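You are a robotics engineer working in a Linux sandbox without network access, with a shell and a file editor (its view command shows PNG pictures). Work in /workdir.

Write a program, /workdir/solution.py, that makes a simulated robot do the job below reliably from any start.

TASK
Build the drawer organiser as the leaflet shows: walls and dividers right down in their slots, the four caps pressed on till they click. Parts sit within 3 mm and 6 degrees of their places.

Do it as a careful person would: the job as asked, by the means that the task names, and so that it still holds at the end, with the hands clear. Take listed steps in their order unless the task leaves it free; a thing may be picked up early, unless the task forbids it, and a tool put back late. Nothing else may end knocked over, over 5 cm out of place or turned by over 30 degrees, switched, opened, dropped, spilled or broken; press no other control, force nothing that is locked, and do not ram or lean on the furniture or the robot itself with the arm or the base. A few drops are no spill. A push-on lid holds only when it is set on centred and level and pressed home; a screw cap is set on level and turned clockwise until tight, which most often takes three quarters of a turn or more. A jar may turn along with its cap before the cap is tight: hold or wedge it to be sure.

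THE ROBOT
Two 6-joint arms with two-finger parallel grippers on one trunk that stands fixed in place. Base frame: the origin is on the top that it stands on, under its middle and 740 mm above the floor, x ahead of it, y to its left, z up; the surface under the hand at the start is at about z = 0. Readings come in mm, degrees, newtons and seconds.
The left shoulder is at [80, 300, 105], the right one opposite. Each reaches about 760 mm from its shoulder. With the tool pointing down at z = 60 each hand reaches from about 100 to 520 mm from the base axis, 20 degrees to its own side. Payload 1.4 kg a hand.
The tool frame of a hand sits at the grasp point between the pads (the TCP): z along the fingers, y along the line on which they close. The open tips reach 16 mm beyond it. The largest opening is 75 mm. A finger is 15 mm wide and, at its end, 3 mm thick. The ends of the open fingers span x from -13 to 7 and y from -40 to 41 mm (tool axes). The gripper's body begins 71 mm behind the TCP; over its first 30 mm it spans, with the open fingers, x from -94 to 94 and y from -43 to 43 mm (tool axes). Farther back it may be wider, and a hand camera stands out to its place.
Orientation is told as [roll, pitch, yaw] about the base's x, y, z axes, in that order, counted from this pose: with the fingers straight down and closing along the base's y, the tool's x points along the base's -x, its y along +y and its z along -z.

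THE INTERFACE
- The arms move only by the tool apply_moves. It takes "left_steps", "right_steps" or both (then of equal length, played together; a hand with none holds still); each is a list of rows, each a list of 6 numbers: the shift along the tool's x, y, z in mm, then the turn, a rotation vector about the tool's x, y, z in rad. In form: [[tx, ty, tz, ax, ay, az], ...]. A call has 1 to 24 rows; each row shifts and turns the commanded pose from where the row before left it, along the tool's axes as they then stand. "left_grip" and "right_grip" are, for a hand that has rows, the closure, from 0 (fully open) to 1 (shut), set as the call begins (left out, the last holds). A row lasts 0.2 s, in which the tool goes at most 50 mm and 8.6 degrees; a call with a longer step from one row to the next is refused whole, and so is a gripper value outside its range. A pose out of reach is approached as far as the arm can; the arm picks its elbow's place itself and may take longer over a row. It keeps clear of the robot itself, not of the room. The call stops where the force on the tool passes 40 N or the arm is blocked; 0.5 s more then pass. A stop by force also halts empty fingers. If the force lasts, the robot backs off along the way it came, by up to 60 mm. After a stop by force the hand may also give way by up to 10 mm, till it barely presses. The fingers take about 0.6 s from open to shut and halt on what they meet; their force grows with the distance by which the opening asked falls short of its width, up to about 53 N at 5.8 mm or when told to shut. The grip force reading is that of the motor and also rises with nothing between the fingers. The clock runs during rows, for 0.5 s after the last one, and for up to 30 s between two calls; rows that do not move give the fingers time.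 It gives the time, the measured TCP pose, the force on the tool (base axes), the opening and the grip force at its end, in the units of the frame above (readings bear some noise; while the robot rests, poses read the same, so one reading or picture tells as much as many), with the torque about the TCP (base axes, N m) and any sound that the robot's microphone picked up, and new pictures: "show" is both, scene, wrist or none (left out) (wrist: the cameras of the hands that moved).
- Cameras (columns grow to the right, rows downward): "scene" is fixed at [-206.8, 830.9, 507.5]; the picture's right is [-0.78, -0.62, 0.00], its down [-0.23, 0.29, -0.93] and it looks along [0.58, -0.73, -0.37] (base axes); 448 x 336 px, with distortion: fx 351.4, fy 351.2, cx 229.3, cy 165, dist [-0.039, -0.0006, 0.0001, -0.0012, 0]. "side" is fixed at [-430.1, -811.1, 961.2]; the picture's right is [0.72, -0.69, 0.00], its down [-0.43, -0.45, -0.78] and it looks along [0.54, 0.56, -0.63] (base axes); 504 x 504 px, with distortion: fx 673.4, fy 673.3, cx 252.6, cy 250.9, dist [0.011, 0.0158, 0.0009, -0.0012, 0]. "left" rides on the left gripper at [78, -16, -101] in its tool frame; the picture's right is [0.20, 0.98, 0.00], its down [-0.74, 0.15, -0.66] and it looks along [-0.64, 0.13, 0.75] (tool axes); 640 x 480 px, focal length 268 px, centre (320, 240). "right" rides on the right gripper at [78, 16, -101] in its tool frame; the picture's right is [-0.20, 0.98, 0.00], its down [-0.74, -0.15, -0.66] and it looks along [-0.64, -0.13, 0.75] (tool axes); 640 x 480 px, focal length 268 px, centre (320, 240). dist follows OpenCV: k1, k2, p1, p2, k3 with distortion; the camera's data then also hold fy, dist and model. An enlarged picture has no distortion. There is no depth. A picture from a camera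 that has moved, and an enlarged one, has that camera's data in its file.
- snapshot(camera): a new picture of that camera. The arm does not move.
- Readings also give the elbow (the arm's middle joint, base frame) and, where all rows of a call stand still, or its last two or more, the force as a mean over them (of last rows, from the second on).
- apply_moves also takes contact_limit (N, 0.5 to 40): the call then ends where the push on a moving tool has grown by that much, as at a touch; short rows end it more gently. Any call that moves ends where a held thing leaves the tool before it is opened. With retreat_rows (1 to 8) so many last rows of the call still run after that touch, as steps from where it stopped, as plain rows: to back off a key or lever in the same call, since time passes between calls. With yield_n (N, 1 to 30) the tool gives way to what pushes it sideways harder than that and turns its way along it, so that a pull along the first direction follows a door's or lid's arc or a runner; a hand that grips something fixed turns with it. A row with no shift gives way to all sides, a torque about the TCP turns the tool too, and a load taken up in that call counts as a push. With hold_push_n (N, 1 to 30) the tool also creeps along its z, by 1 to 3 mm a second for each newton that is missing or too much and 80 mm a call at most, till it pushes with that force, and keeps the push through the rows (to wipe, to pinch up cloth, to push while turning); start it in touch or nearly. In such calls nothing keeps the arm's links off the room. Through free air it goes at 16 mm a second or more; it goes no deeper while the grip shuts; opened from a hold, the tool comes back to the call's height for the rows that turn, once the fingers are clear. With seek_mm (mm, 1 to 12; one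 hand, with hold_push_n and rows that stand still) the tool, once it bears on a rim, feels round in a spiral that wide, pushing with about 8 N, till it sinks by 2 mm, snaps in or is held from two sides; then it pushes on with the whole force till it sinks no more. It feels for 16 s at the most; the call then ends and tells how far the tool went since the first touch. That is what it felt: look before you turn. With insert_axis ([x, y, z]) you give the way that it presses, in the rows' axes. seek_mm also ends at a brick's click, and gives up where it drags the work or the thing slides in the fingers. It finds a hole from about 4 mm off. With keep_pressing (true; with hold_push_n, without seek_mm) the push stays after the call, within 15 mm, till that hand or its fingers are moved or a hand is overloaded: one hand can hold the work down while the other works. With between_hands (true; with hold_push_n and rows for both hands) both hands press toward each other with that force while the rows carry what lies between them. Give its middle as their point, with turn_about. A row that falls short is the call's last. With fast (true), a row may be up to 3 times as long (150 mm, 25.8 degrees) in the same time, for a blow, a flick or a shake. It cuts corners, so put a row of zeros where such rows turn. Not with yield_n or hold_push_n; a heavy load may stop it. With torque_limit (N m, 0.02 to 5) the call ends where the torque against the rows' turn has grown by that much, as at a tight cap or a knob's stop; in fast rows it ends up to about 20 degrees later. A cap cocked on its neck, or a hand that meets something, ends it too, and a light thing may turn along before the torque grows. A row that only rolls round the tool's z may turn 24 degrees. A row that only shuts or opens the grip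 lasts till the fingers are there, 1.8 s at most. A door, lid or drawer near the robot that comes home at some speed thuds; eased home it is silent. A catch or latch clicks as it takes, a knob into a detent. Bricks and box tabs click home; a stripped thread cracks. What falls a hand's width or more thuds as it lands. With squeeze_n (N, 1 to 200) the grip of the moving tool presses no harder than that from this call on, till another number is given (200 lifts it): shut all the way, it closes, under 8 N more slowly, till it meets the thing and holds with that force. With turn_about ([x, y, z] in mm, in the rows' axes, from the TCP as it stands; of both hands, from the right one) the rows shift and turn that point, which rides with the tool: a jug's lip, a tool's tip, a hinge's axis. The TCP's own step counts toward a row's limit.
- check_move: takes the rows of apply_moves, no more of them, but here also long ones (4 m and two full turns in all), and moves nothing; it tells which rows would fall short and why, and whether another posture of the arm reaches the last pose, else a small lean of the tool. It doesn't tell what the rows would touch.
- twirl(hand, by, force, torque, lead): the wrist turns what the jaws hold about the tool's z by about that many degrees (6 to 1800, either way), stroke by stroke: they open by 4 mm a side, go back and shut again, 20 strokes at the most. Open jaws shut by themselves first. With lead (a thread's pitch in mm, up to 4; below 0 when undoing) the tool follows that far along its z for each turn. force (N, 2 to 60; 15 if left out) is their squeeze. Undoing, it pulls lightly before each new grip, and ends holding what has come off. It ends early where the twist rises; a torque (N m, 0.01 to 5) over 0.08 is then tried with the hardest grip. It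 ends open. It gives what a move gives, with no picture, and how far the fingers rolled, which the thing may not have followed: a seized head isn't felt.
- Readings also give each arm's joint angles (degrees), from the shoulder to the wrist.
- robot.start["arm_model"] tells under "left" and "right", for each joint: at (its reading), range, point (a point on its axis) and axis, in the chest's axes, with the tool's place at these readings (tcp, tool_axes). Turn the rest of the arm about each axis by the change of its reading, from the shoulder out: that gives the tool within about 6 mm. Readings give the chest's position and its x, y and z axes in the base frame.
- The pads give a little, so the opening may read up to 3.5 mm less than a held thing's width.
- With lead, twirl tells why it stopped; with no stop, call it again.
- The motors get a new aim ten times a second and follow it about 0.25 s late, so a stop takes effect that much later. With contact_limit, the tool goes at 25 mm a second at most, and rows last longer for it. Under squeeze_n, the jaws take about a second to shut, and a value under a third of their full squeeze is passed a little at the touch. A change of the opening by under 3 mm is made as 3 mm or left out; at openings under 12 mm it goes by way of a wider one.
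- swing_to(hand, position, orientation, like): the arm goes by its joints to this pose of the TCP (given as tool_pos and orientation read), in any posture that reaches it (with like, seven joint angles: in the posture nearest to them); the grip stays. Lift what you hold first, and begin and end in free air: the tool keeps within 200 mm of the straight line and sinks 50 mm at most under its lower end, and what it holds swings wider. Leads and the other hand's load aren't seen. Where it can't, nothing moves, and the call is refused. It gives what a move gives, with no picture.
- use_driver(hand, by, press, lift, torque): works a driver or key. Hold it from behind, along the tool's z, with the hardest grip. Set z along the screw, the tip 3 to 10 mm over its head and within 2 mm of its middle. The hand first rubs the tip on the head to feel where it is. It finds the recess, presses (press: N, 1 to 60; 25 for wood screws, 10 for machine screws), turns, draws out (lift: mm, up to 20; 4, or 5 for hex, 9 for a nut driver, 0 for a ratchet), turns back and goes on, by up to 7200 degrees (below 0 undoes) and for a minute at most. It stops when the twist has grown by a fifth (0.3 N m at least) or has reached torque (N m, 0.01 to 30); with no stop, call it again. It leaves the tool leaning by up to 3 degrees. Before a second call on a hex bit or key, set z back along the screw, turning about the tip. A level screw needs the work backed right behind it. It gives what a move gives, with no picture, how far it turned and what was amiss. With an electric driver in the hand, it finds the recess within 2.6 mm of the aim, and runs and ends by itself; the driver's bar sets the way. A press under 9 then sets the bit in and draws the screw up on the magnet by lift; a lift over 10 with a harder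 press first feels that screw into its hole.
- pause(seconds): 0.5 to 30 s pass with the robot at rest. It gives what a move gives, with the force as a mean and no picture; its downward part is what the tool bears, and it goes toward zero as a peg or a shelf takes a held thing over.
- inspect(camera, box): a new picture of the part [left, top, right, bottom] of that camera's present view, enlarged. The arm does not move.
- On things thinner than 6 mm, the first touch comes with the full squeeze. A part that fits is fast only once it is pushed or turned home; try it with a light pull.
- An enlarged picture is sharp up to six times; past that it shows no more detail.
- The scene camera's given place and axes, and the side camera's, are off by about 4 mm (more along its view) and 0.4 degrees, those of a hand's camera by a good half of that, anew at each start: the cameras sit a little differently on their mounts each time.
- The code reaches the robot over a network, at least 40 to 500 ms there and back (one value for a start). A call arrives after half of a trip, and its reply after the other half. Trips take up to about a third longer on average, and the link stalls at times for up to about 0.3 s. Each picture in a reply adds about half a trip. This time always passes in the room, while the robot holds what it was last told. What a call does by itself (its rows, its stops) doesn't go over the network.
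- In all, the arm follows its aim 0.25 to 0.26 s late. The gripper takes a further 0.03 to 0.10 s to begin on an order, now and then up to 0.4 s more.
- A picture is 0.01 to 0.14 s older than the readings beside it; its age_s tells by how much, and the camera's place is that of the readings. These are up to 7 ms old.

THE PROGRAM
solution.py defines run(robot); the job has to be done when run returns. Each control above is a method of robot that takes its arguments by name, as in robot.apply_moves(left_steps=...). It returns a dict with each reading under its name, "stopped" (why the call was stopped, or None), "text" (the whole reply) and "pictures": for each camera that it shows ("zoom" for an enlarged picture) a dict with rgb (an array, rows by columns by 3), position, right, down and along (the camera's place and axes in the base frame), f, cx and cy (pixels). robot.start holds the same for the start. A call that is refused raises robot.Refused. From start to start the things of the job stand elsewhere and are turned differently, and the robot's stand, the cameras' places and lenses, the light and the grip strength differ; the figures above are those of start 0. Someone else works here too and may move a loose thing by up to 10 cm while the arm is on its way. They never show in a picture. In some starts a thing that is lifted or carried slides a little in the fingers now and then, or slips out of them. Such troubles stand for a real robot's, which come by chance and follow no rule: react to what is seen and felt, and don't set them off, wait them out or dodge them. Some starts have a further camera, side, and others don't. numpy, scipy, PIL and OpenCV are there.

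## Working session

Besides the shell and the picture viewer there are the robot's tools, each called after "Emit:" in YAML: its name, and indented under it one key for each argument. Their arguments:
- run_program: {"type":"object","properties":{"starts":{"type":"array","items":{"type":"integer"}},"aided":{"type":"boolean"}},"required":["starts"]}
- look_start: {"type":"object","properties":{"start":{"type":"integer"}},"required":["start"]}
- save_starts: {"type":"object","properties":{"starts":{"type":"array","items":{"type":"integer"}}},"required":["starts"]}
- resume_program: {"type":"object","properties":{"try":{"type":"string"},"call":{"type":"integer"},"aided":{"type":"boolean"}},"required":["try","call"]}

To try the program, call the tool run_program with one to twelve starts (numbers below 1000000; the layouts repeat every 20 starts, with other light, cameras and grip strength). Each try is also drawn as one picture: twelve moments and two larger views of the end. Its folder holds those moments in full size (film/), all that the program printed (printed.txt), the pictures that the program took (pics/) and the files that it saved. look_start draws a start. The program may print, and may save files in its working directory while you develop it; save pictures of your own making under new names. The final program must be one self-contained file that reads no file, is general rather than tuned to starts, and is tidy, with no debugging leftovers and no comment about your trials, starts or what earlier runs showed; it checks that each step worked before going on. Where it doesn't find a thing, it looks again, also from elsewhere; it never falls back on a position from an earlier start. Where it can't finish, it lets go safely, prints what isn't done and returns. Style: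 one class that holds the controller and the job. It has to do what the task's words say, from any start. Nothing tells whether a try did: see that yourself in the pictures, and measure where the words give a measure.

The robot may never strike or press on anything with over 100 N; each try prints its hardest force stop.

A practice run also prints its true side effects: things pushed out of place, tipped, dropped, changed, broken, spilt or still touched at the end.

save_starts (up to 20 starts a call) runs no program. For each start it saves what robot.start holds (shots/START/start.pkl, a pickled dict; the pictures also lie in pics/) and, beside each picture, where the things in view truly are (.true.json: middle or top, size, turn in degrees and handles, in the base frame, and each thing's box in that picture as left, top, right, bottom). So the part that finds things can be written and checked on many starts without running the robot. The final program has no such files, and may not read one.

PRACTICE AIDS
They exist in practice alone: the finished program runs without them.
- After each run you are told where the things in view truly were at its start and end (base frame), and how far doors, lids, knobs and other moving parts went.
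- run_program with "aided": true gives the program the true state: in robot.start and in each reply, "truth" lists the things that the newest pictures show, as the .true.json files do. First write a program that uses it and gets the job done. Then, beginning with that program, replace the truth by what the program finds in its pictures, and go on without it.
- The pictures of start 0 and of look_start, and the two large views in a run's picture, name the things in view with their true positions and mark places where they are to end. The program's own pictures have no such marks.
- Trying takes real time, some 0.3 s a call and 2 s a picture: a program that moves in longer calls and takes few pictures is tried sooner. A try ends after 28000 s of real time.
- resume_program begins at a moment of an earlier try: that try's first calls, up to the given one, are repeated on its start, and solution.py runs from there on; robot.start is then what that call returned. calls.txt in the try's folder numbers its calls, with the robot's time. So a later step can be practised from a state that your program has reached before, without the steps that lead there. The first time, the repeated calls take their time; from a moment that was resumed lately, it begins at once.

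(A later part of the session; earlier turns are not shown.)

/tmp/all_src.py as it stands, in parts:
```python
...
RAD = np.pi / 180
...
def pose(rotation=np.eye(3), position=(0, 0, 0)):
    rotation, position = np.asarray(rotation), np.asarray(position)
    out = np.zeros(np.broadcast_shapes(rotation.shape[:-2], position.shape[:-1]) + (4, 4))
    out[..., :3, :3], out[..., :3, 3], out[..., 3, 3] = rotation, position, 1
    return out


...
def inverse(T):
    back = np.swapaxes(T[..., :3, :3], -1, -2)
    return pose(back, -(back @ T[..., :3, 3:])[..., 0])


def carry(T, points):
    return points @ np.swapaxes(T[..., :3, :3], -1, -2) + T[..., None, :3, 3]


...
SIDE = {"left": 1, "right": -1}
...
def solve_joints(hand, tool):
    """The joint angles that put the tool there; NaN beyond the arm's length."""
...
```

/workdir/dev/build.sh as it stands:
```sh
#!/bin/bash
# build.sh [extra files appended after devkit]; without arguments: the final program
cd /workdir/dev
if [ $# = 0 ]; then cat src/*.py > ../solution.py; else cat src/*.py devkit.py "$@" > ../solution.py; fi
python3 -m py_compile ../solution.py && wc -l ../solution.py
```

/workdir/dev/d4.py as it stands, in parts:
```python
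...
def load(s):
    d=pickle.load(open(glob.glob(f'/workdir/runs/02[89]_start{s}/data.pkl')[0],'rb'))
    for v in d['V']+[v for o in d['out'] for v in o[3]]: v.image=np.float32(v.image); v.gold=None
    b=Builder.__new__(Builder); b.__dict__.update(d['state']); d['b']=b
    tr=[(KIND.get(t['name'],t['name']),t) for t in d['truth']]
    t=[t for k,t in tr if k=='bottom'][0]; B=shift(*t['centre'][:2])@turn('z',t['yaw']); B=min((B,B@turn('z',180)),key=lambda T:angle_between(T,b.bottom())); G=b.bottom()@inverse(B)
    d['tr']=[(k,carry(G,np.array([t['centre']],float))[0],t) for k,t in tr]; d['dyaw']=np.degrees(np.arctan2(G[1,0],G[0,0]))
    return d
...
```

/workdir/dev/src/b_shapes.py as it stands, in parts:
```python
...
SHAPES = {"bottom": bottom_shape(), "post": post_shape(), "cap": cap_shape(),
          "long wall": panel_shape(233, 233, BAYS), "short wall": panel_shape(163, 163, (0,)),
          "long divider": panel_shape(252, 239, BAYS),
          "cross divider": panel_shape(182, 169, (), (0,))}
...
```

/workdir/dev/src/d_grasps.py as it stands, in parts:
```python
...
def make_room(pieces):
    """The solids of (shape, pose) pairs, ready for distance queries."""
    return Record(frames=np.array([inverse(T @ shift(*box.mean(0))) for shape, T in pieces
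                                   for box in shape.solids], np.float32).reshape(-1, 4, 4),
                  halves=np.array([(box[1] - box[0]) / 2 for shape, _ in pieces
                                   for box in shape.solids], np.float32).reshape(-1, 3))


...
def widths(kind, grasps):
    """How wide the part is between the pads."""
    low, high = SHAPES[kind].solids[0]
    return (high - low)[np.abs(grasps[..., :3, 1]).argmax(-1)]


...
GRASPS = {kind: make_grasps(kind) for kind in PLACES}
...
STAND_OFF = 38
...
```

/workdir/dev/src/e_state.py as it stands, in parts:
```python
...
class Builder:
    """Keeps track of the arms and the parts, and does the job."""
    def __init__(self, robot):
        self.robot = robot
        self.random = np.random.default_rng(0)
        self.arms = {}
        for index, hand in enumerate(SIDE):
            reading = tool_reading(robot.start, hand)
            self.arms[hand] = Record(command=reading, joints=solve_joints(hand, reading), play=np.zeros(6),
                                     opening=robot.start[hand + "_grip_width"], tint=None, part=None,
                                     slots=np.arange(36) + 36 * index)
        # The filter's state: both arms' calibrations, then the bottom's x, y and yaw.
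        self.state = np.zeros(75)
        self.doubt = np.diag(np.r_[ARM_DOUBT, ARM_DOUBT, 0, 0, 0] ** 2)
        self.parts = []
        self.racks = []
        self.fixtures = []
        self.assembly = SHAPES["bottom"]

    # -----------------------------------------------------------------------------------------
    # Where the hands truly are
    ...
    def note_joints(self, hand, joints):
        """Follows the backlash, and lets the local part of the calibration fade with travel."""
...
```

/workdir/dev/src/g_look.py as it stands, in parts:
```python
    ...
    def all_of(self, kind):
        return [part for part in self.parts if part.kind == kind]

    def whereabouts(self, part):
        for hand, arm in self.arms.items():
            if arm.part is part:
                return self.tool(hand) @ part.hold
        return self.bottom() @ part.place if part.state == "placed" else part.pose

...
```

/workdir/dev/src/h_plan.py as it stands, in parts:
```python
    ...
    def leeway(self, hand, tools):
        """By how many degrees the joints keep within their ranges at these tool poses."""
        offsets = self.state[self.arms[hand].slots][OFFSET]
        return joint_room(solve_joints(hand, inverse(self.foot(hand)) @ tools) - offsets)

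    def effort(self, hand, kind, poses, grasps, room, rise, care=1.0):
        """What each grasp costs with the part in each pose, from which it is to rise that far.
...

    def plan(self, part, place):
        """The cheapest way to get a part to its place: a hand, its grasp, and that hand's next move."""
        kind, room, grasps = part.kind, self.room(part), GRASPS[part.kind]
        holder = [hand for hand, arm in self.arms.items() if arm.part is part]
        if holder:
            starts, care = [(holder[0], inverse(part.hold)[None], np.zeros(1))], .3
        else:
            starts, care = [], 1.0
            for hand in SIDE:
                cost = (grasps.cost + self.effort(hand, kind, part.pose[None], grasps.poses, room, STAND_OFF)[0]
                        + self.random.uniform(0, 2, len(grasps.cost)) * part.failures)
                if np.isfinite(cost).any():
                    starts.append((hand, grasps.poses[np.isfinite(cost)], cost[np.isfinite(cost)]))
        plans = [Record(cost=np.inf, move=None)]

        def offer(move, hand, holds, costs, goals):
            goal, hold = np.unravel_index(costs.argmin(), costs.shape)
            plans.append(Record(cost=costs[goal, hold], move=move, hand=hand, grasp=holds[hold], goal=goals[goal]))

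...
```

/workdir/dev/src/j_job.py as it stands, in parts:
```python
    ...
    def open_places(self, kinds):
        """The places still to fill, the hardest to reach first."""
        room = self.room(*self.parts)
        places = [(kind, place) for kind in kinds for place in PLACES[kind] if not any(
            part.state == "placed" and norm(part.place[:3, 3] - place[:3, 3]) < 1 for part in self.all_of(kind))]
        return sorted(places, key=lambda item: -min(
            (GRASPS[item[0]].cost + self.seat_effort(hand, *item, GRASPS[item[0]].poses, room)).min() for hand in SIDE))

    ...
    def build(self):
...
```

```bash
cd /workdir/dev; cat src/j_job.py devkit.py main.py dbg.py d4.py
```

```text
    # -----------------------------------------------------------------------------------------
    # Gripping and letting go

    def holding(self, hand):
        """Whether the hand still has its part; one that it has lost is marked so."""
        arm = self.arms[hand]
        if arm.part and abs(arm.opening + .9 - widths(arm.part.kind, inverse(arm.part.hold))) > 2.5:
            say("LOST", arm.part.kind, float(arm.opening))
            arm.part.pose, arm.part.state, arm.part = self.whereabouts(arm.part), "lost", None
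        return arm.part is not None

    def grip(self, hand, part, grasp):
        """Closes the hand on a loose part, or on one in the other hand; returns whether it has it."""
        arm, width, loose = self.arms[hand], widths(part.kind, grasp), part.state == "loose"
        expected = self.whereabouts(part)
        goal = expected @ grasp
        way = way_out(goal) if loose else -goal[:3, 2]
        back = pose(position=np.outer((0, 10, 22, STAND_OFF), way)) @ goal
        opening = next((width + spare for spare in (22, 16) if loose and clearance(
            self.room(part), back, hand_spheres(hand, width + spare), False).min() > 4), width + 12)
        if not self.travel(hand, self.joints_for(hand, back[-1]), opening):
            return False
        if not self.sight(hand, part) and loose and not part.failures:
            part.sure = False
            return False
        if apart(part.shape, part.pose, expected) > 7:
            return False
        goal = part.pose @ grasp
        tip = np.array([[0, 0, 12]])
        if self.line(hand, shift(*way * 16) @ goal, pace=10):
            self.settle(hand, shift(*way * 16) @ goal, tip, 2, 3)
            if self.line(hand, goal, pace=6):
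                self.settle(hand, goal, tip, 1, .8)
                say("grip miss", self.miss(hand, goal, tip))
                self.send(hand, still=6, opening=0)
        say("width", float(arm.opening))
        if abs(arm.opening + .9 - width) > 1:
            self.send(hand, still=3, opening=opening)
            self.line(hand, shift(*way * STAND_OFF) @ self.tool(hand), pace=8)
            part.sure = False
            return False
        part.hold, part.state = squared(inverse(self.tool(hand)) @ part.pose, part.shape), "held"
        arm.part = part
        return True

    def let_go(self, hand, width, way=(0, 0, 1)):
        """Takes the strain off the joints, opens a little and draws back."""
        arm = self.arms[hand]
        self.send_joints(hand, [arm.joints])
        self.send(hand, still=3, opening=width + 12)
        arm.part = None
        self.line(hand, shift(*STAND_OFF * np.array(way)) @ self.tool(hand), pace=7, still=1)

    def pick_up(self, hand, part, grasp):
        if not self.grip(hand, part, grasp):
            return False
        self.line(hand, shift(z=STAND_OFF) @ self.tool(hand), pace=7, still=1)
        if self.holding(hand):
            self.check_hold(hand, True)
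        return True

    def bring(self, hand, T):
        """Carries the held part to this pose and sees how it lies in the hand."""
        goal = self.joints_for(hand, T @ inverse(self.arms[hand].part.hold))
        arrived = self.travel(hand, goal)
        if not (self.holding(hand) and arrived):
            return False
        self.check_hold(hand)
        return True

    def set_down(self, hand, T):
        part = self.arms[hand].part
        if not self.bring(hand, shift(z=20) @ T):
            return False
        goal, feet = T @ inverse(part.hold), carry(part.hold, FEET[part.kind])
        if not self.line(hand, shift(z=4) @ goal, pace=6):
            return False
        self.settle(hand, shift(z=3) @ goal, np.vstack([feet, feet + 60 * part.hold[:3, 2]]), 1.5, 1.5)
        self.press(hand, [(shift(z=-3) @ goal, 0, 5)], feet.mean(0))
        if not self.holding(hand):
            return False
        rest = self.whereabouts(part)
        say("set down", deg(untwist(inverse(T) @ rest)))
        part.pose, part.state = shift(*(carry(rest, FEET[part.kind]) - carry(T, FEET[part.kind])).mean(0) * [1, 1, 0]) @ T, "loose"
        self.let_go(hand, widths(part.kind, inverse(part.hold)))
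        return True

    def hand_over(self, giver, T, grasp):
        part, taker = self.arms[giver].part, OTHER[giver]
        before = part.hold
        if not self.bring(giver, T) or apart(part.shape, part.hold, before) > 3:
            return False
        width = widths(part.kind, inverse(part.hold))
        if not self.grip(taker, part, grasp):
            return False
        self.let_go(giver, width, -self.tool(giver)[:3, 2])
        self.rest(giver)
        if self.holding(taker):
            self.check_hold(taker, True)
        return True

    def put(self, hand, place):
        """Puts the held part into its place and lets go; returns whether it went in."""
        part = self.arms[hand].part
        above = place @ shift(z=MOUTHS[part.kind][0] + 12)
        for attempt in range(3):
            expected = self.bottom() @ above @ inverse(part.hold)
            if not self.bring(hand, self.bottom() @ above):
                return False
            view = self.view(hand)
            found = self.follow_bottom(hand, view)
            shot(self, view, [(self.assembly, self.bottom())] + self.in_hand(hand), "hover")
            if not found:
                return False
            if apart(part.shape, self.bottom() @ above, expected @ part.hold) > 12:
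                return False
            if self.insert(hand, place, attempt + 3 * part.failures) and self.holding(hand):
                part.state, part.place = "placed", place
                self.let_go(hand, widths(part.kind, inverse(part.hold)))
                self.note_assembly()
                return True
            if not self.holding(hand):
                return False
            rise = above[2, 3] - place[2, 3] - self.feet(hand, place)[:, 2].min()
            self.send_joints(hand, [self.arms[hand].joints])
            self.line(hand, shift(z=rise) @ self.tool(hand), pace=4)
        return False

    def note_assembly(self):
        self.assembly = joined([(SHAPES["bottom"], EYE)] + [(part.shape, part.place) for part in self.parts
                                                            if part.state == "placed"])
        self.unsettle(.5, .2)

    def push_home(self, part, force):
        """Presses on the top of a placed part with shut fingers; returns whether it clicked."""
        top = carry(self.bottom() @ part.place, np.array([[0, 0, part.shape.solids[0, 1, 2] + 1]]))[0]
        draw, room = self.random.uniform, self.room()
        turns = turn("z", draw(-180, 180, 3000)) @ turn("y", draw(-60, 35, 3000)) @ turn("x", draw(-20, 20, 3000)) @ DOWN
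        tips = np.array([(x, y, 16) for x in (-6, 4.5) for y in (-2.5, 2.5)])
        points = tips[carry(turns, tips)[..., 2].argmin(1)]
        tools = shift(*top) @ turns @ pose(position=-points)
        choices = []
        for hand in SIDE:
            keep = np.minimum(self.leeway(hand, tools), self.leeway(hand, shift(z=15) @ tools)) > 8
            keep[keep] = clearance(room, shift(z=4) @ tools[keep], hand_spheres(hand, 0)[8:]) > 2
            for index in np.flatnonzero(keep)[:250]:
                levers = jacobian(self.frames(hand, self.joints_for(hand, tools[index])), top)[2] / RAD / 1000
                choices.append((norm(levers / STIFFNESS), hand, index))
        if not choices:
            return False
        give, hand, index = min(choices)
        goal, point = tools[index], points[index]
        if not self.travel(hand, self.joints_for(hand, shift(z=14) @ goal), 0):
            return False
        before = self.bottom()
        self.follow_bottom(hand, self.view(hand))
        goal = self.bottom() @ inverse(before) @ goal
        self.line(hand, shift(z=4) @ goal, pace=5)
        self.settle(hand, shift(z=4) @ goal, point[None], 1.5, 2)
        clicked = False
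        for push in np.arange(5, force + 1, 5):
            ran = self.press(hand, [(goal, push, 3)], point)
            clicked = "snap" in self.reply["text"] or "click" in self.reply["text"]
            if clicked or not ran:
                break
        say("push", hand, float(give * 30), int(push), clicked, self.miss(hand, goal, point[None]), np.array(self.reply[hand + "_force"]))
        self.press(hand, [(goal, 0, 3)], point)
        self.line(hand, shift(z=25) @ goal, pace=6)
        return clicked

    # -----------------------------------------------------------------------------------------
    # The job

    def open_places(self, kinds):
        """The places still to fill, the hardest to reach first."""
        room = self.room(*self.parts)
        places = [(kind, place) for kind in kinds for place in PLACES[kind] if not any(
            part.state == "placed" and norm(part.place[:3, 3] - place[:3, 3]) < 1 for part in self.all_of(kind))]
        return sorted(places, key=lambda item: -min(
            (GRASPS[item[0]].cost + self.seat_effort(hand, *item, GRASPS[item[0]].poses, room)).min() for hand in SIDE))

    def choose_direction(self):
        """Turns the bottom's frame half round if the notched panels are easier to bring that way."""
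        costs = []
        for _ in range(2):
            self.state[-1] += 180
            costs.append(sum(min(self.plan(self.all_of(kind)[0], place).cost, 50)
                             for kind in ("long wall", "long divider") for place in PLACES[kind]))
        say("direction", np.array(costs))
        self.state[-1] += 180 * (costs[0] < costs[1])

    def look_again(self, kind):
        """Brings what is known of the loose parts of this kind up to date."""
        if kind not in SMALL:
            return
        for part in self.all_of(kind):
            if part.state == "loose" and not part.sure:
                fit = self.examine(kind, carry(part.pose, part.shape.middle[None])[0], part)
                part.state, part.pose, part.sure = ("loose", fit.pose, True) if fit else ("lost", part.pose, False)
        if sum(part.state != "lost" for part in self.all_of(kind)) < 4:
            self.find_loose(kind, self.look_round(5))

    def advance(self, kinds):
        """Makes one move towards filling a place of these kinds."""
        held = [arm.part for hand, arm in self.arms.items() if self.holding(hand)]
        for kind in () if held else kinds:
            self.look_again(kind)
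        plan = Record(cost=np.inf)
        for kind, place in [self.aim] * bool(held) + self.open_places(kinds):
            for part in held or self.all_of(kind):
                if part.kind == kind and part.state in ("loose", "held") and plan.cost > 4.5:
                    other = self.plan(part, place)
                    if other.cost < plan.cost:
                        plan, plan.part, self.aim = other, part, (kind, place)
            if np.isfinite(plan.cost):
                break
        else:
            raise Stuck("no way was found to bring a " + " or ".join(kinds) + " to its place")
        part = plan.part
        say("PLAN", self.robot.n, part.kind, part.state, part.pose[:3, 3].round(), "->", self.aim[1][:2, 3], plan.hand, plan.move, float(plan.cost))
        if not held:
            done = self.pick_up(plan.hand, part, plan.grasp)
        elif plan.move == "put":
            done = self.put(plan.hand, plan.goal)
        elif plan.move == "set down":
            done = self.set_down(plan.hand, plan.goal)
        else:
            done = self.hand_over(plan.hand, plan.goal, plan.next_grasp)
        part.failures = 0 if done else part.failures + 1
        if not done:
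            say("FAILED", self.robot.n)
        if part.state == "placed" and part.kind == "cap":
            part.clicked = self.push_home(part, 40)

    def build(self):
        self.get_bearings()
        self.survey()
        self.choose_direction()
        for kinds in STEPS:
            checkpoint(self, kinds[0][:4] + kinds[0][-4:])
            if "cap" in kinds:
                for part in self.all_of("cap"):
                    part.sure = False
            for _ in range(10 + 8 * len(self.open_places(kinds))):
                if not self.open_places(kinds):
                    break
                self.advance(kinds)
            else:
                raise Stuck("a " + " or ".join(kinds) + " would not go in")
        for hand in SIDE:
            self.rest(hand)

# ======================================= dev only
import pickle, time, os
np.set_printoptions(precision=2,suppress=True,linewidth=190); cv2.setNumThreads(1)
class Counting:
    def __init__(s,r): s.r=r; s.n=0; s.start=r.start; s.Refused=r.Refused; s.truth=r.start.get('truth'); s.log=[]
    def __getattr__(s,name):
        def f(**k):
            s.n+=1; r=getattr(s.r,name)(**k); s.truth=r.get('truth') or s.truth
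            with open('log.txt','a') as o:
                hs=[h for h in SIDE if h+'_steps' in k]
                o.write('%d %s '%(s.n,name)+' '.join('%s rows %d pos %s F %s M %s w %s J %s'%(h,len(k[h+'_steps']),r[h+'_tool_pos'],r[h+'_force'],r[h+'_moment'],r[h+'_grip_width'],r[h+'_joint angles']) for h in hs)+' '+' / '.join(l for l in r['text'].split('\n') if not l.startswith(('left_','right_','chest','time','truth')))[:300]+'\n')
            if r.get('stopped'): say('[%d] STOP'%s.n,r['stopped'])
            for l in r['text'].split('\n'):
                if 'sound' in l or 'hear' in l: say('[%d]'%s.n,l)
            return r
        return f
def canvas(v,k=1,g=.7): return cv2.resize(np.uint8(255*np.clip(v.image[...,::-1]/255.,0,1)**g),None,fx=k,fy=k,interpolation=cv2.INTER_CUBIC)
def overlay(v,pieces,col=(0,255,0),r=5):
    img=canvas(v)
    for i,(sh,T) in enumerate(pieces):
        ix=visible_edges(v,sh,T,pieces[:i]+pieces[i+1:])
        for u in project(v,carry(T,sh.points[ix]))[0]: cv2.circle(img,tuple(np.int32(u*8)),r,col,-1,cv2.LINE_AA,3)
    return img
def deg(x): return np.r_[x[:3],x[3:]/RAD]
def checkpoint(b,name):
    pickle.dump(({k:v for k,v in b.__dict__.items() if k not in('robot','reply')},b.robot.n),open(f'ck_{name}.pkl','wb')); print('checkpoint',name,b.robot.n)
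def restore(b,path):
    d,n=pickle.load(open(path,'rb')); b.__dict__.update(d); b.robot.n=n
def shot(b,v,pieces,tag=''): cv2.imwrite('o%04d_%s.jpg'%(b.robot.n,tag),overlay(v,pieces))
def say(*a): print('   ',*[np.round(x,1).ravel() if isinstance(x,np.ndarray) else '%.2f'%x if isinstance(x,float) else x for x in a])
import sys
def say(*a):
    with open('say.txt','a') as o: print(*[np.round(x,1).ravel() if isinstance(x,np.ndarray) else '%.2f'%x if isinstance(x,float) else x for x in a],file=o)
def checkpoint(b,name):
    pickle.dump(({k:v for k,v in b.__dict__.items() if k not in('robot','reply')},b.robot.n),open(f'ck_{name}.pkl','wb')); say('checkpoint',name,b.robot.n,'cpu',time.process_time())
def verdict(b):
    checkpoint(b,'end'); print('placed',sum(p.state=='placed' for p in b.parts),'clicked',sum(bool(getattr(p,'clicked',0)) for p in b.parts),'failed',open('say.txt').read().count('FAILED'))
def run(robot):
    b=Builder(Counting(robot))
    try: b.build()
    except Stuck as e: print('STUCK',e)
    finally: verdict(b)
import glob,pickle,os,time
HERE=os.path.dirname(os.path.abspath('/workdir/dev/dbg.py'))
open('/tmp/all_src.py','w').write(''.join(open(f).read() for f in sorted(glob.glob('/workdir/dev/src/*.py'))))
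exec(compile(open('/tmp/all_src.py').read(),'/tmp/all_src.py','exec'))
np.set_printoptions(precision=2,suppress=True,linewidth=190); cv2.setNumThreads(1)
def canvas(v,k=1,g=.7): return cv2.resize(np.uint8(255*np.clip(v.image[...,::-1]/255.,0,1)**g),None,fx=k,fy=k,interpolation=cv2.INTER_CUBIC)
def draw(v,pieces,k=1,img=None,col=(0,255,0),r=6):
    if img is None: img=canvas(v,k)
    for i,(sh,T) in enumerate(pieces):
        ix=visible_edges(v,sh,T,pieces[:i]+pieces[i+1:])
        for u in project(v,carry(T,sh.points[ix]))[0]: cv2.circle(img,tuple(np.int32(((u+.5)*k-.5)*8)),r,col,-1,cv2.LINE_AA,3)
    return img
def grid(ims,cols,out='/workdir/dev/m.png',size=None):
    if size: ims=[cv2.resize(i,size,interpolation=cv2.INTER_AREA) for i in ims]
    ims=list(ims)
    while len(ims)%cols: ims.append(ims[0]*0)
    cv2.imwrite(out,np.vstack([np.hstack(ims[i:i+cols]) for i in range(0,len(ims),cols)]))
def survey(s): return pickle.load(open(glob.glob(f'/workdir/runs/00[78]_start{s}/log.pkl')[0],'rb'))
def plane(v,T,x0,x1,y0,y1,k):
    X,Y=np.meshgrid(np.arange(x0,x1,1/k),np.arange(y1,y0,-1/k)); u=project(v,carry(T,np.dstack([X,Y,0*X])))[0]
    return cv2.remap(canvas(v),np.float32(u),None,cv2.INTER_CUBIC)
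from dbg import *
import sys
KIND={'long organiser wall':'long wall','short organiser wall':'short wall','corner post':'post','post cap':'cap','organiser bottom':'bottom'}
def load(s):
    d=pickle.load(open(glob.glob(f'/workdir/runs/02[89]_start{s}/data.pkl')[0],'rb'))
    for v in d['V']+[v for o in d['out'] for v in o[3]]: v.image=np.float32(v.image); v.gold=None
    b=Builder.__new__(Builder); b.__dict__.update(d['state']); d['b']=b
    tr=[(KIND.get(t['name'],t['name']),t) for t in d['truth']]
    t=[t for k,t in tr if k=='bottom'][0]; B=shift(*t['centre'][:2])@turn('z',t['yaw']); B=min((B,B@turn('z',180)),key=lambda T:angle_between(T,b.bottom())); G=b.bottom()@inverse(B)
    d['tr']=[(k,carry(G,np.array([t['centre']],float))[0],t) for k,t in tr]; d['dyaw']=np.degrees(np.arctan2(G[1,0],G[0,0]))
    return d
def known(b): return [(b.assembly,b.bottom())]+[f for f in b.fixtures if f[0].radius<260]+[(p.shape,p.pose) for p in b.parts]
def crop(v,sh,T,size=200,r=5):
    im=draw(v,[(sh,T)],r=r); c,z=project(v,carry(T,sh.middle[None])); R=int(sh.radius*1.15*v.focal/z[0])
    return cv2.resize(cv2.getRectSubPix(im,(2*R,2*R),tuple(map(float,c[0]))),(size,size),interpolation=cv2.INTER_AREA)
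if __name__=='__main__':
    ims=[]; kind=sys.argv[1]
    for s in map(int,sys.argv[2:]):
        d=load(s); b=d['b']; r=np.random.default_rng(0)
        for k,p,w,vs in d['out']:
            if k!=kind: continue
            t0=time.time(); f=find_small(vs,k,p,10 if k=='post' else 4,known(b),r); m=carry(f.pose,SHAPES[k].middle[None])[0]
            _,c,t=min([x for x in d['tr'] if x[0]==k],key=lambda x:norm(x[1]-m)); e=norm(c-m)
            print(s,'w %4.1f q %.2f n %3d col %.2f'%(w,f.quality,f.count,f.colour),'e %3.0f dz %4.1f'%(e,m[2]-c[2]),'tilt %3.0f/%3d'%(np.degrees(np.arccos(f.pose[2,2])),t['tilt']),'dyaw %4.0f'%((np.degrees(np.arctan2(f.pose[1,0],f.pose[0,0]))-d['dyaw']-t['yaw']+180)%360-180),'mg %.0f'%getattr(f,'margin',0),'t %.1f'%(time.time()-t0))
            if e<25: ims+=[crop(v,SHAPES[k],f.pose) for v in vs[:2]]
    grid(ims[:48],8)
```

```bash
cd /workdir/dev; ./build.sh main.py
```

```text
1953 ../solution.py
```

Emit:
run_program:
  starts: [107,101]
  aided: true

```text
start 107: the program crashed; ended at 410 s after 152 calls; force stops 0; side effects: none; picture: runs/030_start107/film.png
truly, at the start (base frame, mm): organiser bottom middle [440.0, 56.0, 6.0], turned 89.0 degrees; corner post middle [405.0, 448.0, 41.0], turned -90.0 degrees; corner post middle [405.0, 386.0, 41.0], turned -90.0 degrees; corner post middle [405.0, 324.0, 41.0], turned -90.0 degrees; corner post middle [405.0, 262.0, 41.0], turned -90.0 degrees; long organiser wall middle [248.0, 355.0, 37.0], turned -90.0 degrees; short organiser wall middle [333.0, -158.0, 37.0], turned 12.0 degrees; long organiser wall middle [294.0, 355.0, 37.0], turned -90.0 degrees; short organiser wall middle [343.0, -205.0, 37.0], turned 12.0 degrees; long divider middle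 [340.0, 355.0, 37.0], turned -90.0 degrees; cross divider middle [352.0, -252.0, 37.0], turned 12.0 degrees; cross divider middle [362.0, -299.0, 37.0], turned 12.0 degrees; cross divider middle [372.0, -346.0, 37.0], turned 12.0 degrees; post cap middle [451.0, 465.0, 18.0], turned 60.0 degrees; post cap middle [500.0, 370.0, 18.0], turned -62.0 degrees; post cap middle [470.0, 324.0, 19.0], turned -90.0 degrees
truly, at the end (base frame, mm): organiser bottom middle [440.0, 56.0, 6.0], turned 89.0 degrees; corner post middle [405.0, 448.0, 41.0], turned -90.0 degrees; corner post middle [405.0, 386.0, 41.0], turned -90.0 degrees; corner post middle [405.0, 324.0, 41.0], turned -90.0 degrees; corner post middle [405.0, 262.0, 41.0], turned -90.0 degrees; long organiser wall middle [248.0, 355.0, 37.0], turned -90.0 degrees; short organiser wall middle [333.0, -158.0, 37.0], turned 12.0 degrees; long organiser wall middle [294.0, 355.0, 37.0], turned -90.0 degrees; short organiser wall middle [343.0, -205.0, 37.0], turned 12.0 degrees; long divider middle [340.0, 355.0, 37.0], turned -90.0 degrees; cross divider middle [352.0, -252.0, 37.0], turned 12.0 degrees; cross divider middle [362.0, -299.0, 37.0], turned 12.0 degrees; cross divider middle [372.0, -346.0, 37.0], turned 12.0 degrees; post cap middle [451.0, 465.0, 18.0], turned 60.0 degrees; post cap middle [500.0, 370.0, 18.0], turned -62.0 degrees; post cap middle [470.0, 324.0, 19.0], turned -90.0 degrees
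placed 0 clicked 0 failed 0
Traceback (most recent call last):
  File "solution.py", line 1951, in run
    try: b.build()
         ~~~~~~~^^
  File "solution.py", line 1906, in build
    self.advance(kinds)
    ~~~~~~~~~~~~^^^^^^^
  File "solution.py", line 1868, in advance
    for kind, place in [self.aim] * bool(held) + self.open_places(kinds):
                        ^^^^^^^^
AttributeError: 'Builder' object has no attribute 'aim'

start 101: the program crashed; ended at 384 s after 136 calls; force stops 0; side effects: none; picture: runs/030_start101/film.png
truly, at the start (base frame, mm): organiser bottom middle [351.0, 23.0, 6.0], turned -177.0 degrees; corner post middle [405.0, 448.0, 41.0], turned -90.0 degrees; corner post middle [390.0, 201.0, 32.0], turned -43.0 degrees; corner post middle [405.0, 324.0, 41.0], turned -90.0 degrees; corner post middle [405.0, 262.0, 41.0], turned -90.0 degrees; long organiser wall middle [248.0, 355.0, 37.0], turned -90.0 degrees; short organiser wall middle [335.0, -160.0, 37.0], turned 0.0 degrees; long organiser wall middle [294.0, 355.0, 37.0], turned -90.0 degrees; short organiser wall middle [335.0, -208.0, 37.0], turned 0.0 degrees; long divider middle [340.0, 355.0, 37.0], turned -90.0 degrees; cross divider middle [335.0, -256.0, 37.0], turned 0.0 degrees; cross divider middle [334.0, -304.0, 37.0], turned 0.0 degrees; cross divider middle [334.0, -352.0, 37.0], turned 0.0 degrees; post cap middle [496.0, 455.0, 18.0], turned -170.0 degrees; post cap middle [431.0, 376.0, 18.0], turned 86.0 degrees; post cap middle [470.0, 324.0, 19.0], turned -90.0 degrees
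truly, at the end (base frame, mm): organiser bottom middle [351.0, 23.0, 6.0], turned -177.0 degrees; corner post middle [405.0, 448.0, 41.0], turned -90.0 degrees; corner post middle [390.0, 201.0, 32.0], turned -43.0 degrees; corner post middle [405.0, 324.0, 41.0], turned -90.0 degrees; corner post middle [405.0, 262.0, 41.0], turned -90.0 degrees; long organiser wall middle [248.0, 355.0, 37.0], turned -90.0 degrees; short organiser wall middle [335.0, -160.0, 37.0], turned 0.0 degrees; long organiser wall middle [294.0, 355.0, 37.0], turned -90.0 degrees; short organiser wall middle [335.0, -208.0, 37.0], turned 0.0 degrees; long divider middle [340.0, 355.0, 37.0], turned -90.0 degrees; cross divider middle [335.0, -256.0, 37.0], turned 0.0 degrees; cross divider middle [334.0, -304.0, 37.0], turned 0.0 degrees; cross divider middle [334.0, -352.0, 37.0], turned 0.0 degrees; post cap middle [496.0, 455.0, 18.0], turned -170.0 degrees; post cap middle [431.0, 376.0, 18.0], turned 86.0 degrees; post cap middle [470.0, 324.0, 19.0], turned -90.0 degrees
placed 0 clicked 0 failed 0
Traceback (most recent call last):
  File "solution.py", line 1951, in run
    try: b.build()
         ~~~~~~~^^
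  File "solution.py", line 1906, in build
    self.advance(kinds)
    ~~~~~~~~~~~~^^^^^^^
  File "solution.py", line 1868, in advance
    for kind, place in [self.aim] * bool(held) + self.open_places(kinds):
                        ^^^^^^^^
AttributeError: 'Builder' object has no attribute 'aim'
```

```bash
cd /workdir; cat runs/030_start107/say.txt; cat runs/030_start101/say.txt; ls runs/030_start107 | head -20
```

```text
rack 0.64 [ 340.9 -255.2    0.2]
rack 0.69 [286.5 352.3  -0. ]
examine post [399.2 381.4  50. ] q 0.89 mg 61.40 col 0.77 tilt 0.31
examine post [399.2 319.4  38. ] q 0.82 mg 79.29 col 0.77 tilt 0.47
examine post [403.4 444.7  50. ] q 0.93 mg 56.08 col 0.64 tilt 0.71
examine post [398.3 255.1  50. ] q 0.88 mg 68.80 col 0.81 tilt 0.52
examine cap [444.9 460.2  18.4] q 0.54 mg 84.02 col 0.71 tilt 3.64
examine cap [494.3 365.   17.9] q 0.87 mg 123.63 col 0.87 tilt 1.97
examine cap [464.1 318.9  20.5] q 0.91 mg 115.47 col 0.89 tilt 0.91
examine cap [ 300.7 -158.5   17.3] q 0.17 mg 2.19 col 0.31 tilt 90.65
examine cap [527.7 195.3  10.5] q 0.79 mg 50.90 col 0.66 tilt 42.50
direction [7.  7.4]
checkpoint postpost 152 cpu 30.68
checkpoint end 152 cpu 30.87
rack 0.66 [ 333.9 -252.6   -0.1]
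rack 0.72 [288.8 357.8   0.3]
examine post [384.3 204.8  15.4] q 0.71 mg 44.94 col 0.88 tilt 0.79
examine post [403.1 261.2  38. ] q 0.89 mg 73.45 col 0.87 tilt 0.14
examine post [404.9 326.   26. ] q 0.91 mg 76.18 col 0.82 tilt 0.37
examine post [403.8 453.5  50. ] q 0.93 mg 68.15 col 0.77 tilt 0.34
examine cap [490.9 460.5  18.3] q 0.91 mg 122.56 col 0.92 tilt 3.88
examine cap [426.  379.8  18. ] q 0.78 mg 121.71 col 0.83 tilt 2.49
examine cap [544.7 215.8  12.2] q 0.80 mg 109.56 col 0.83 tilt 0.79
examine cap [466.3 328.6  20.5] q 0.85 mg 124.96 col 0.88 tilt 0.40
direction [5.6 6.7]
checkpoint postpost 136 cpu 29.27
checkpoint end 136 cpu 29.57
calls.txt
ck_end.pkl
ck_postpost.pkl
film
film.png
log.txt
pics
printed.txt
say.txt
solution.py
```

```bash
cd /workdir/dev; python3 - <<'E'
s=open('src/e_state.py').read()
s=s.replace("""        self.assembly = SHAPES["bottom"]
""","""        self.assembly = SHAPES["bottom"]
        self.aim = None
""",1)
open('src/e_state.py','w').write(s)
E
cat > mock.py <<'E'
# kinematic mock: runs the job logic from a checkpoint with perfect motion and no vision
from dbg import *
import sys, __main__
def say(*a):
    if a[0] in ('PLAN','FAILED','direction','push','LOST') or VERB: print(*[np.round(x,1).ravel() if isinstance(x,np.ndarray) else '%.2f'%x if isinstance(x,float) else x for x in a],'cpu %.0f'%time.process_time(),flush=True)
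import dbg
VERB=False
dbg.say=say; dbg.shot=lambda *a:0; dbg.checkpoint=lambda *a:0; dbg.deg=lambda x:np.r_[x[:3],x[3:]/RAD]
class Mock(Builder):
    def send(s,hand,commands=(),still=0,opening=None,**o):
        arm=s.arms[hand]; s.robot.n+=1
        for c in commands: arm.command=c
        j=solve_joints(hand,arm.command)
        assert np.isfinite(j).all()
        s.note_joints(hand,j); s.reply={'stopped':None,'text':'snap',hand+'_force':[0,0,0]}
        if opening is not None: arm.opening=opening if opening>0 else getattr(s,'wanted',0)
        return True
    def grip(s,hand,part,grasp):
        w=widths(part.kind,grasp); s.wanted=w-.9
        try: return Builder.grip(s,hand,part,grasp)
        finally: s.wanted=0
    def view(s,*a): return None
    def sight(s,hand,part): part.pose=s.whereabouts(part); return True
    def check_hold(s,*a): return True
    def follow_bottom(s,*a): return True
    def examine(s,kind,c,part=None): return Record(pose=part.pose)
def from_ck(path):
    d,n=pickle.load(open(path,'rb')); b=Mock.__new__(Mock); b.__dict__.update(d); b.robot=Record(n=n); b.aim=None
    return b
if __name__=='__main__':
    b=from_ck(sys.argv[1]); b.get_bearings=b.survey=lambda:0
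    b.build()
E
export OMP_NUM_THREADS=1 OPENBLAS_NUM_THREADS=1; timeout 550 python3 mock.py ../runs/030_start107/ck_postpost.pkl
```

```text
direction [7.4 7. ] cpu 1
PLAN 152 post loose [398. 320.  19.] -> [-123.  -88.] left put 5.04 cpu 11
PLAN 159 post held [398. 320.  19.] -> [-123.  -88.] left put 2.51 cpu 12
PLAN 166 post loose [399. 381.  19.] -> [123. -88.] left put 1.77 cpu 12
PLAN 173 post held [399. 381.  19.] -> [123. -88.] left put 1.01 cpu 12
PLAN 179 post loose [397. 257.  19.] -> [-123.   88.] left put 1.83 cpu 16
PLAN 186 post held [397. 257.  19.] -> [-123.   88.] left put 1.08 cpu 16
PLAN 192 post loose [400. 444.  19.] -> [123.  88.] left put 1.28 cpu 16
PLAN 199 post held [400. 444.  19.] -> [123.  88.] left put 0.74 cpu 16
PLAN 205 long wall loose [287. 352.   9.] -> [  0. -88.] left put 4.77 cpu 17
PLAN 212 long wall held [287. 352.   9.] -> [  0. -88.] left put 3.00 cpu 17
PLAN 222 short wall loose [ 322. -161.    9.] -> [-123.    0.] right put 1.67 cpu 18
PLAN 230 short wall held [ 322. -161.    9.] -> [-123.    0.] right put 1.01 cpu 18
PLAN 240 long wall loose [241. 353.   9.] -> [ 0. 88.] left put 1.63 cpu 18
PLAN 247 long wall held [241. 353.   9.] -> [ 0. 88.] left put 1.05 cpu 18
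PLAN 257 short wall loose [ 332. -208.    9.] -> [123.   0.] right put 6.21 cpu 19
PLAN 265 short wall held [ 332. -208.    9.] -> [123.   0.] right put 3.42 cpu 19
PLAN 275 long divider loose [333. 352.   9.] -> [0. 0.] left put 2.12 cpu 19
PLAN 283 long divider held [333. 352.   9.] -> [0. 0.] left put 1.41 cpu 19
PLAN 294 cross divider loose [ 341. -255.    9.] -> [-70.2   0. ] right put 2.13 cpu 20
PLAN 302 cross divider held [ 341. -255.    9.] -> [-70.2   0. ] right put 1.20 cpu 20
PLAN 314 cross divider loose [ 350. -302.   10.] -> [-16.   0.] right put 2.41 cpu 20
PLAN 321 cross divider held [ 350. -302.   10.] -> [-16.   0.] right put 1.31 cpu 20
PLAN 334 cross divider loose [ 359. -349.   10.] -> [45.8  0. ] right put 3.22 cpu 20
PLAN 341 cross divider held [ 359. -349.   10.] -> [45.8  0. ] right put 1.83 cpu 21
PLAN 353 cap loose [445. 461.  18.] -> [-123.  -88.] left put 5.75 cpu 21
PLAN 361 cap held [445. 461.  18.] -> [-123.  -88.] left put 3.51 cpu 22
push right 14.29 5 True [ -9.1  -4.1 -20.1] [0 0 0] cpu 23
PLAN 372 cap loose [494. 365.  18.] -> [123. -88.] left put 3.30 cpu 23
PLAN 380 cap held [494. 365.  18.] -> [123. -88.] left put 1.67 cpu 23
push left 12.49 5 True [ -8.    1.7 -18.5] [0 0 0] cpu 24
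PLAN 391 cap loose [463. 319.  19.] -> [-123.   88.] left put 3.98 cpu 24
PLAN 398 cap held [463. 319.  19.] -> [-123.   88.] left put 1.75 cpu 25
push right 9.22 5 True [ -3.2  -2.5 -12. ] [0 0 0] cpu 25Traceback (most recent call last):
  File "/workdir/dev/mock.py", line 32, in <module>
    b.build()
    ~~~~~~~^^
  File "/tmp/all_src.py", line 1907, in build
    self.advance(kinds)
    ~~~~~~~~~~~~^^^^^^^
  File "/tmp/all_src.py", line 1878, in advance
    raise Stuck("no way was found to bring a " + " or ".join(kinds) + " to its place")
dbg.Stuck: no way was found to bring a cap to its place
```

```bash
cd /workdir/dev; cat > t.py <<'E'
from mock import *
b=from_ck('../runs/030_start107/ck_postpost.pkl')
p=b.all_of('cap')[3]; print(p.pose, b.fixtures[0][1])
print('cap low z',carry(p.pose,p.shape.points)[:,2].min())
print(inverse(b.fixtures[0][1])@p.pose[:,3])
g=GRASPS['cap']
for name,room in (('all',b.room(p)),('none',make_room([]))):
  for h in SIDE:
    for care in (1,.3):
        c=b.effort(h,'cap',p.pose[None],g.poses,room,STAND_OFF,care)[0]; print(name,h,care,np.isfinite(c).sum(),c.min())
E
export OMP_NUM_THREADS=1 OPENBLAS_NUM_THREADS=1; python3 t.py; ls ../runs/030_start107/pics | tail -8
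```

```text
[[ -0.23   0.95   0.22 525.05]
 [ -0.7   -0.32   0.64 193.42]
 [  0.68  -0.01   0.74   7.79]
 [  0.     0.     0.     1.  ]] [[ -0.01   1.     0.01 531.54]
 [ -1.    -0.01  -0.   469.18]
 [ -0.    -0.01   1.    -1.37]
 [  0.     0.     0.     1.  ]]
cap low z -0.21040783033171717
[275.76  -4.54  10.     1.  ]
all left 1 1 2.758767426363373
all left 0.3 17 2.314092679029452
all right 1 0 inf
all right 0.3 0 inf
none left 1 10 1.547464416255751
none left 0.3 36 1.547464416255751
none right 1 0 inf
none right 0.3 0 inf
175_zoom.json
175_zoom.png
179_zoom.json
179_zoom.png
182_zoom.json
182_zoom.png
184_zoom.json
184_zoom.png
```

```bash
cd /workdir/dev; cat >> t.py <<'E'
room=b.room(p)
for care in (1,.3):
  c=b.effort('left','cap',p.pose[None],g.poses,room,STAND_OFF,care)[0]
  for i in np.flatnonzero(np.isfinite(c)):
    T=p.pose@g.poses[i]; print(care,i,'%.1f %.1f'%(c[i],g.cost[i]),'z in part',g.poses[i][:3,2],'y',g.poses[i][:3,1],'pos',g.poses[i][:3,3],'world z',T[:3,2], b.leeway('left',T))
print(len(g.poses))
E
export OMP_NUM_THREADS=1 OPENBLAS_NUM_THREADS=1; python3 t.py | tail -20
```

```text
none right 0.3 0 inf
1 595 2.8 0.8 z in part [-0.87  0.   -0.5 ] y [0. 1. 0.] pos [ 9.53  0.   14.5 ] world z [ 0.09  0.29 -0.95] 14.852999574051964
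0.3 82 4.5 0.0 z in part [-0.98  0.   -0.17] y [-0. -1.  0.] pos [10.83 -0.    4.91] world z [ 0.19  0.58 -0.79] 12.943049897281497
0.3 83 3.1 0.0 z in part [-0.94  0.   -0.34] y [-0. -1.  0.] pos [10.34 -0.    6.76] world z [ 0.14  0.44 -0.89] 14.29050530750797
0.3 226 3.6 0.0 z in part [-0.98  0.   -0.17] y [-0. -1.  0.] pos [10.83 -0.    6.41] world z [ 0.19  0.58 -0.79] 12.841480342667452
0.3 227 2.6 0.0 z in part [-0.94  0.   -0.34] y [-0. -1.  0.] pos [10.34 -0.    8.26] world z [ 0.14  0.44 -0.89] 14.12508098816383
0.3 310 5.1 0.0 z in part [-0.64  0.   -0.77] y [0. 1. 0.] pos [ 7.07  0.   14.43] world z [-0.02 -0.04 -1.  ] 12.655711952248794
0.3 370 3.3 0.0 z in part [-0.98  0.   -0.17] y [-0. -1.  0.] pos [10.83 -0.    7.91] world z [ 0.19  0.58 -0.79] 12.738464658892823
0.3 371 2.4 0.1 z in part [-0.94  0.   -0.34] y [-0. -1.  0.] pos [10.34 -0.    9.76] world z [ 0.14  0.44 -0.89] 13.957948385410504
0.3 454 3.8 0.5 z in part [-0.64  0.   -0.77] y [0. 1. 0.] pos [ 7.07  0.   15.93] world z [-0.02 -0.04 -1.  ] 12.38605110950445
0.3 455 3.7 0.3 z in part [-0.77  0.   -0.64] y [0. 1. 0.] pos [ 8.43  0.   14.57] world z [ 0.03  0.13 -0.99] 14.26566602614598
0.3 456 5.1 0.1 z in part [-0.87  0.   -0.5 ] y [0. 1. 0.] pos [ 9.53  0.   13.  ] world z [ 0.09  0.29 -0.95] 15.010020467562967
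0.3 514 3.1 0.3 z in part [-0.98  0.   -0.17] y [-0. -1.  0.] pos [10.83 -0.    9.41] world z [ 0.19  0.58 -0.79] 12.633990297948685
0.3 515 2.3 0.6 z in part [-0.94  0.   -0.34] y [-0. -1.  0.] pos [10.34 -0.   11.26] world z [ 0.14  0.44 -0.89] 13.789082304851732
0.3 593 3.6 1.0 z in part [-0.64  0.   -0.77] y [0. 1. 0.] pos [ 7.07  0.   17.43] world z [-0.02 -0.04 -1.  ] 12.114219346913004
0.3 594 2.6 1.0 z in part [-0.77  0.   -0.64] y [0. 1. 0.] pos [ 8.43  0.   16.07] world z [ 0.03  0.13 -0.99] 14.051715901555283
0.3 595 2.8 0.8 z in part [-0.87  0.   -0.5 ] y [0. 1. 0.] pos [ 9.53  0.   14.5 ] world z [ 0.09  0.29 -0.95] 14.852999574051964
0.3 648 3.1 0.8 z in part [-0.98  0.   -0.17] y [-0. -1.  0.] pos [10.83 -0.   10.91] world z [ 0.19  0.58 -0.79] 12.528044132293303
0.3 649 2.3 1.3 z in part [-0.94  0.   -0.34] y [-0. -1.  0.] pos [10.34 -0.   12.76] world z [ 0.14  0.44 -0.89] 13.618456424087185
700
```

View /workdir/runs/030_start107/pics/184_zoom.png

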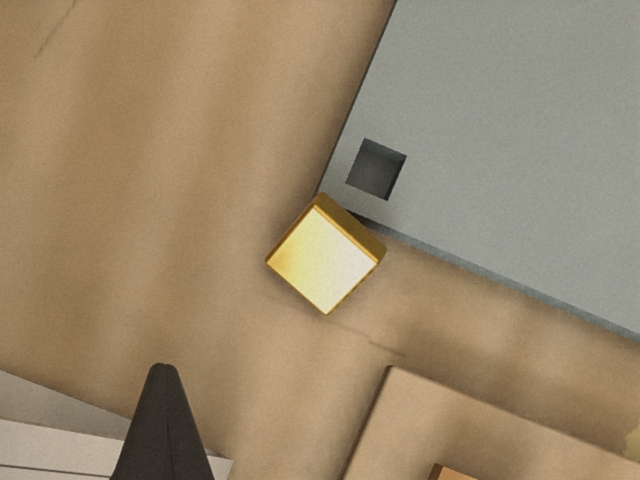

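```bash
cd /workdir/dev; python3 - <<'E'
s=open('src/h_plan.py').read()
s=s.replace("def plan(self, part, place):","def plan(self, part, place, care=1.0):")
s=s.replace("""            starts, care = [], 1.0
""","""            starts = []
""")
s=s.replace("""                cost = (grasps.cost + self.effort(hand, kind, part.pose[None], grasps.poses, room, STAND_OFF)[0]
                        + self.random.uniform(0, 2, len(grasps.cost)) * part.failures)""","""                cost = self.effort(hand, kind, part.pose[None], grasps.poses, room, STAND_OFF, care)[0]
                cost += grasps.cost + self.random.uniform(0, 2, len(cost)) * part.failures""")
open('src/h_plan.py','w').write(s)
s=open('src/j_job.py').read()
s=s.replace("""        for kind, place in [self.aim] * bool(held) + self.open_places(kinds):
""","""        for care, (kind, place) in product((1, .3), [self.aim] * bool(held) + self.open_places(kinds)):
""").replace("other = self.plan(part, place)","other = self.plan(part, place, care)")
open('src/j_job.py','w').write(s)
E
./build.sh main.py
```

```text
1954 ../solution.py
```

Emit:
run_program:
  starts: [107,101]
  aided: true

```text
start 107: the program ran to its end; ended at 2401 s after 1449 calls; force stops 0; side effects: insert cap2 is still touched; picture: runs/031_start107/film.png
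truly, at the start (base frame, mm): organiser bottom middle [440.0, 56.0, 6.0], turned 89.0 degrees; corner post middle [405.0, 448.0, 41.0], turned -90.0 degrees; corner post middle [405.0, 386.0, 41.0], turned -90.0 degrees; corner post middle [405.0, 324.0, 41.0], turned -90.0 degrees; corner post middle [405.0, 262.0, 41.0], turned -90.0 degrees; long organiser wall middle [248.0, 355.0, 37.0], turned -90.0 degrees; short organiser wall middle [333.0, -158.0, 37.0], turned 12.0 degrees; long organiser wall middle [294.0, 355.0, 37.0], turned -90.0 degrees; short organiser wall middle [343.0, -205.0, 37.0], turned 12.0 degrees; long divider middle [340.0, 355.0, 37.0], turned -90.0 degrees; cross divider middle [352.0, -252.0, 37.0], turned 12.0 degrees; cross divider middle [362.0, -299.0, 37.0], turned 12.0 degrees; cross divider middle [372.0, -346.0, 37.0], turned 12.0 degrees; post cap middle [451.0, 465.0, 18.0], turned 60.0 degrees; post cap middle [500.0, 370.0, 18.0], turned -62.0 degrees; post cap middle [470.0, 324.0, 19.0], turned -90.0 degrees
truly, at the end (base frame, mm): organiser bottom middle [441.0, 55.0, 6.0], turned 89.0 degrees; corner post middle [527.0, -69.0, 35.0], turned 89.0 degrees; corner post middle [351.0, -66.0, 35.0], turned -2.0 degrees; corner post middle [355.0, 180.0, 35.0], turned -91.0 degrees; corner post middle [531.0, 177.0, 35.0], turned 180.0 degrees; long organiser wall middle [353.0, 57.0, 40.0], turned 89.0 degrees; short organiser wall middle [439.0, -68.0, 40.0], turned -1.0 degrees; long organiser wall middle [529.0, 54.0, 40.0], turned 89.0 degrees; short organiser wall middle [443.0, 178.0, 40.0], turned -1.0 degrees; long divider middle [441.0, 55.0, 40.0], turned 89.0 degrees; cross divider middle [440.0, -15.0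, 40.0], turned -1.0 degrees; cross divider middle [441.0, 39.0, 40.0], turned -1.0 degrees; cross divider middle [442.0, 101.0, 40.0], turned -1.0 degrees; post cap middle [351.0, -66.0, 68.0], turned 88.0 degrees; post cap middle [531.0, 177.0, 68.0], turned -180.0 degrees; post cap middle [527.0, -69.0, 69.0], turned 89.0 degrees
STUCK no way was found to bring a cap to its place
placed 15 clicked 2 failed 17

start 101: the program ran to its end; ended at 3188 s after 2184 calls; force stops 0; side effects: insert cap3 is still touched; picture: runs/031_start101/film.png
truly, at the start (base frame, mm): organiser bottom middle [351.0, 23.0, 6.0], turned -177.0 degrees; corner post middle [405.0, 448.0, 41.0], turned -90.0 degrees; corner post middle [390.0, 201.0, 32.0], turned -43.0 degrees; corner post middle [405.0, 324.0, 41.0], turned -90.0 degrees; corner post middle [405.0, 262.0, 41.0], turned -90.0 degrees; long organiser wall middle [248.0, 355.0, 37.0], turned -90.0 degrees; short organiser wall middle [335.0, -160.0, 37.0], turned 0.0 degrees; long organiser wall middle [294.0, 355.0, 37.0], turned -90.0 degrees; short organiser wall middle [335.0, -208.0, 37.0], turned 0.0 degrees; long divider middle [340.0, 355.0, 37.0], turned -90.0 degrees; cross divider middle [335.0, -256.0, 37.0], turned 0.0 degrees; cross divider middle [334.0, -304.0, 37.0], turned 0.0 degrees; cross divider middle [334.0, -352.0, 37.0], turned 0.0 degrees; post cap middle [496.0, 455.0, 18.0], turned -170.0 degrees; post cap middle [431.0, 376.0, 18.0], turned 86.0 degrees; post cap middle [470.0, 324.0, 19.0], turned -90.0 degrees
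truly, at the end (base frame, mm): organiser bottom middle [353.0, 20.0, 6.0], turned -178.0 degrees; corner post middle [227.0, 103.0, 35.0], turned -88.0 degrees; corner post middle [472.0, 113.0, 35.0], turned -178.0 degrees; corner post middle [234.0, -73.0, 35.0], turned 2.0 degrees; corner post middle [480.0, -63.0, 35.0], turned 92.0 degrees; long organiser wall middle [356.0, -68.0, 40.0], turned -178.0 degrees; short organiser wall middle [476.0, 25.0, 40.0], turned -88.0 degrees; long organiser wall middle [350.0, 108.0, 40.0], turned -178.0 degrees; short organiser wall middle [230.0, 15.0, 40.0], turned 92.0 degrees; long divider middle [353.0, 20.0, 40.0], turned -178.0 degrees; cross divider middle [423.0, 23.0, 40.0], turned 92.0 degrees; cross divider middle [369.0, 20.0, 40.0], turned 92.0 degrees; cross divider middle [307.0, 18.0, 40.0], turned 92.0 degrees; post cap middle [472.0, 113.0, 68.0], turned 93.0 degrees; post cap middle [234.0, -73.0, 68.0], turned 93.0 degrees; post cap middle [227.0, 103.0, 68.0], turned -179.0 degrees
STUCK a cap would not go in
placed 15 clicked 3 failed 35
```

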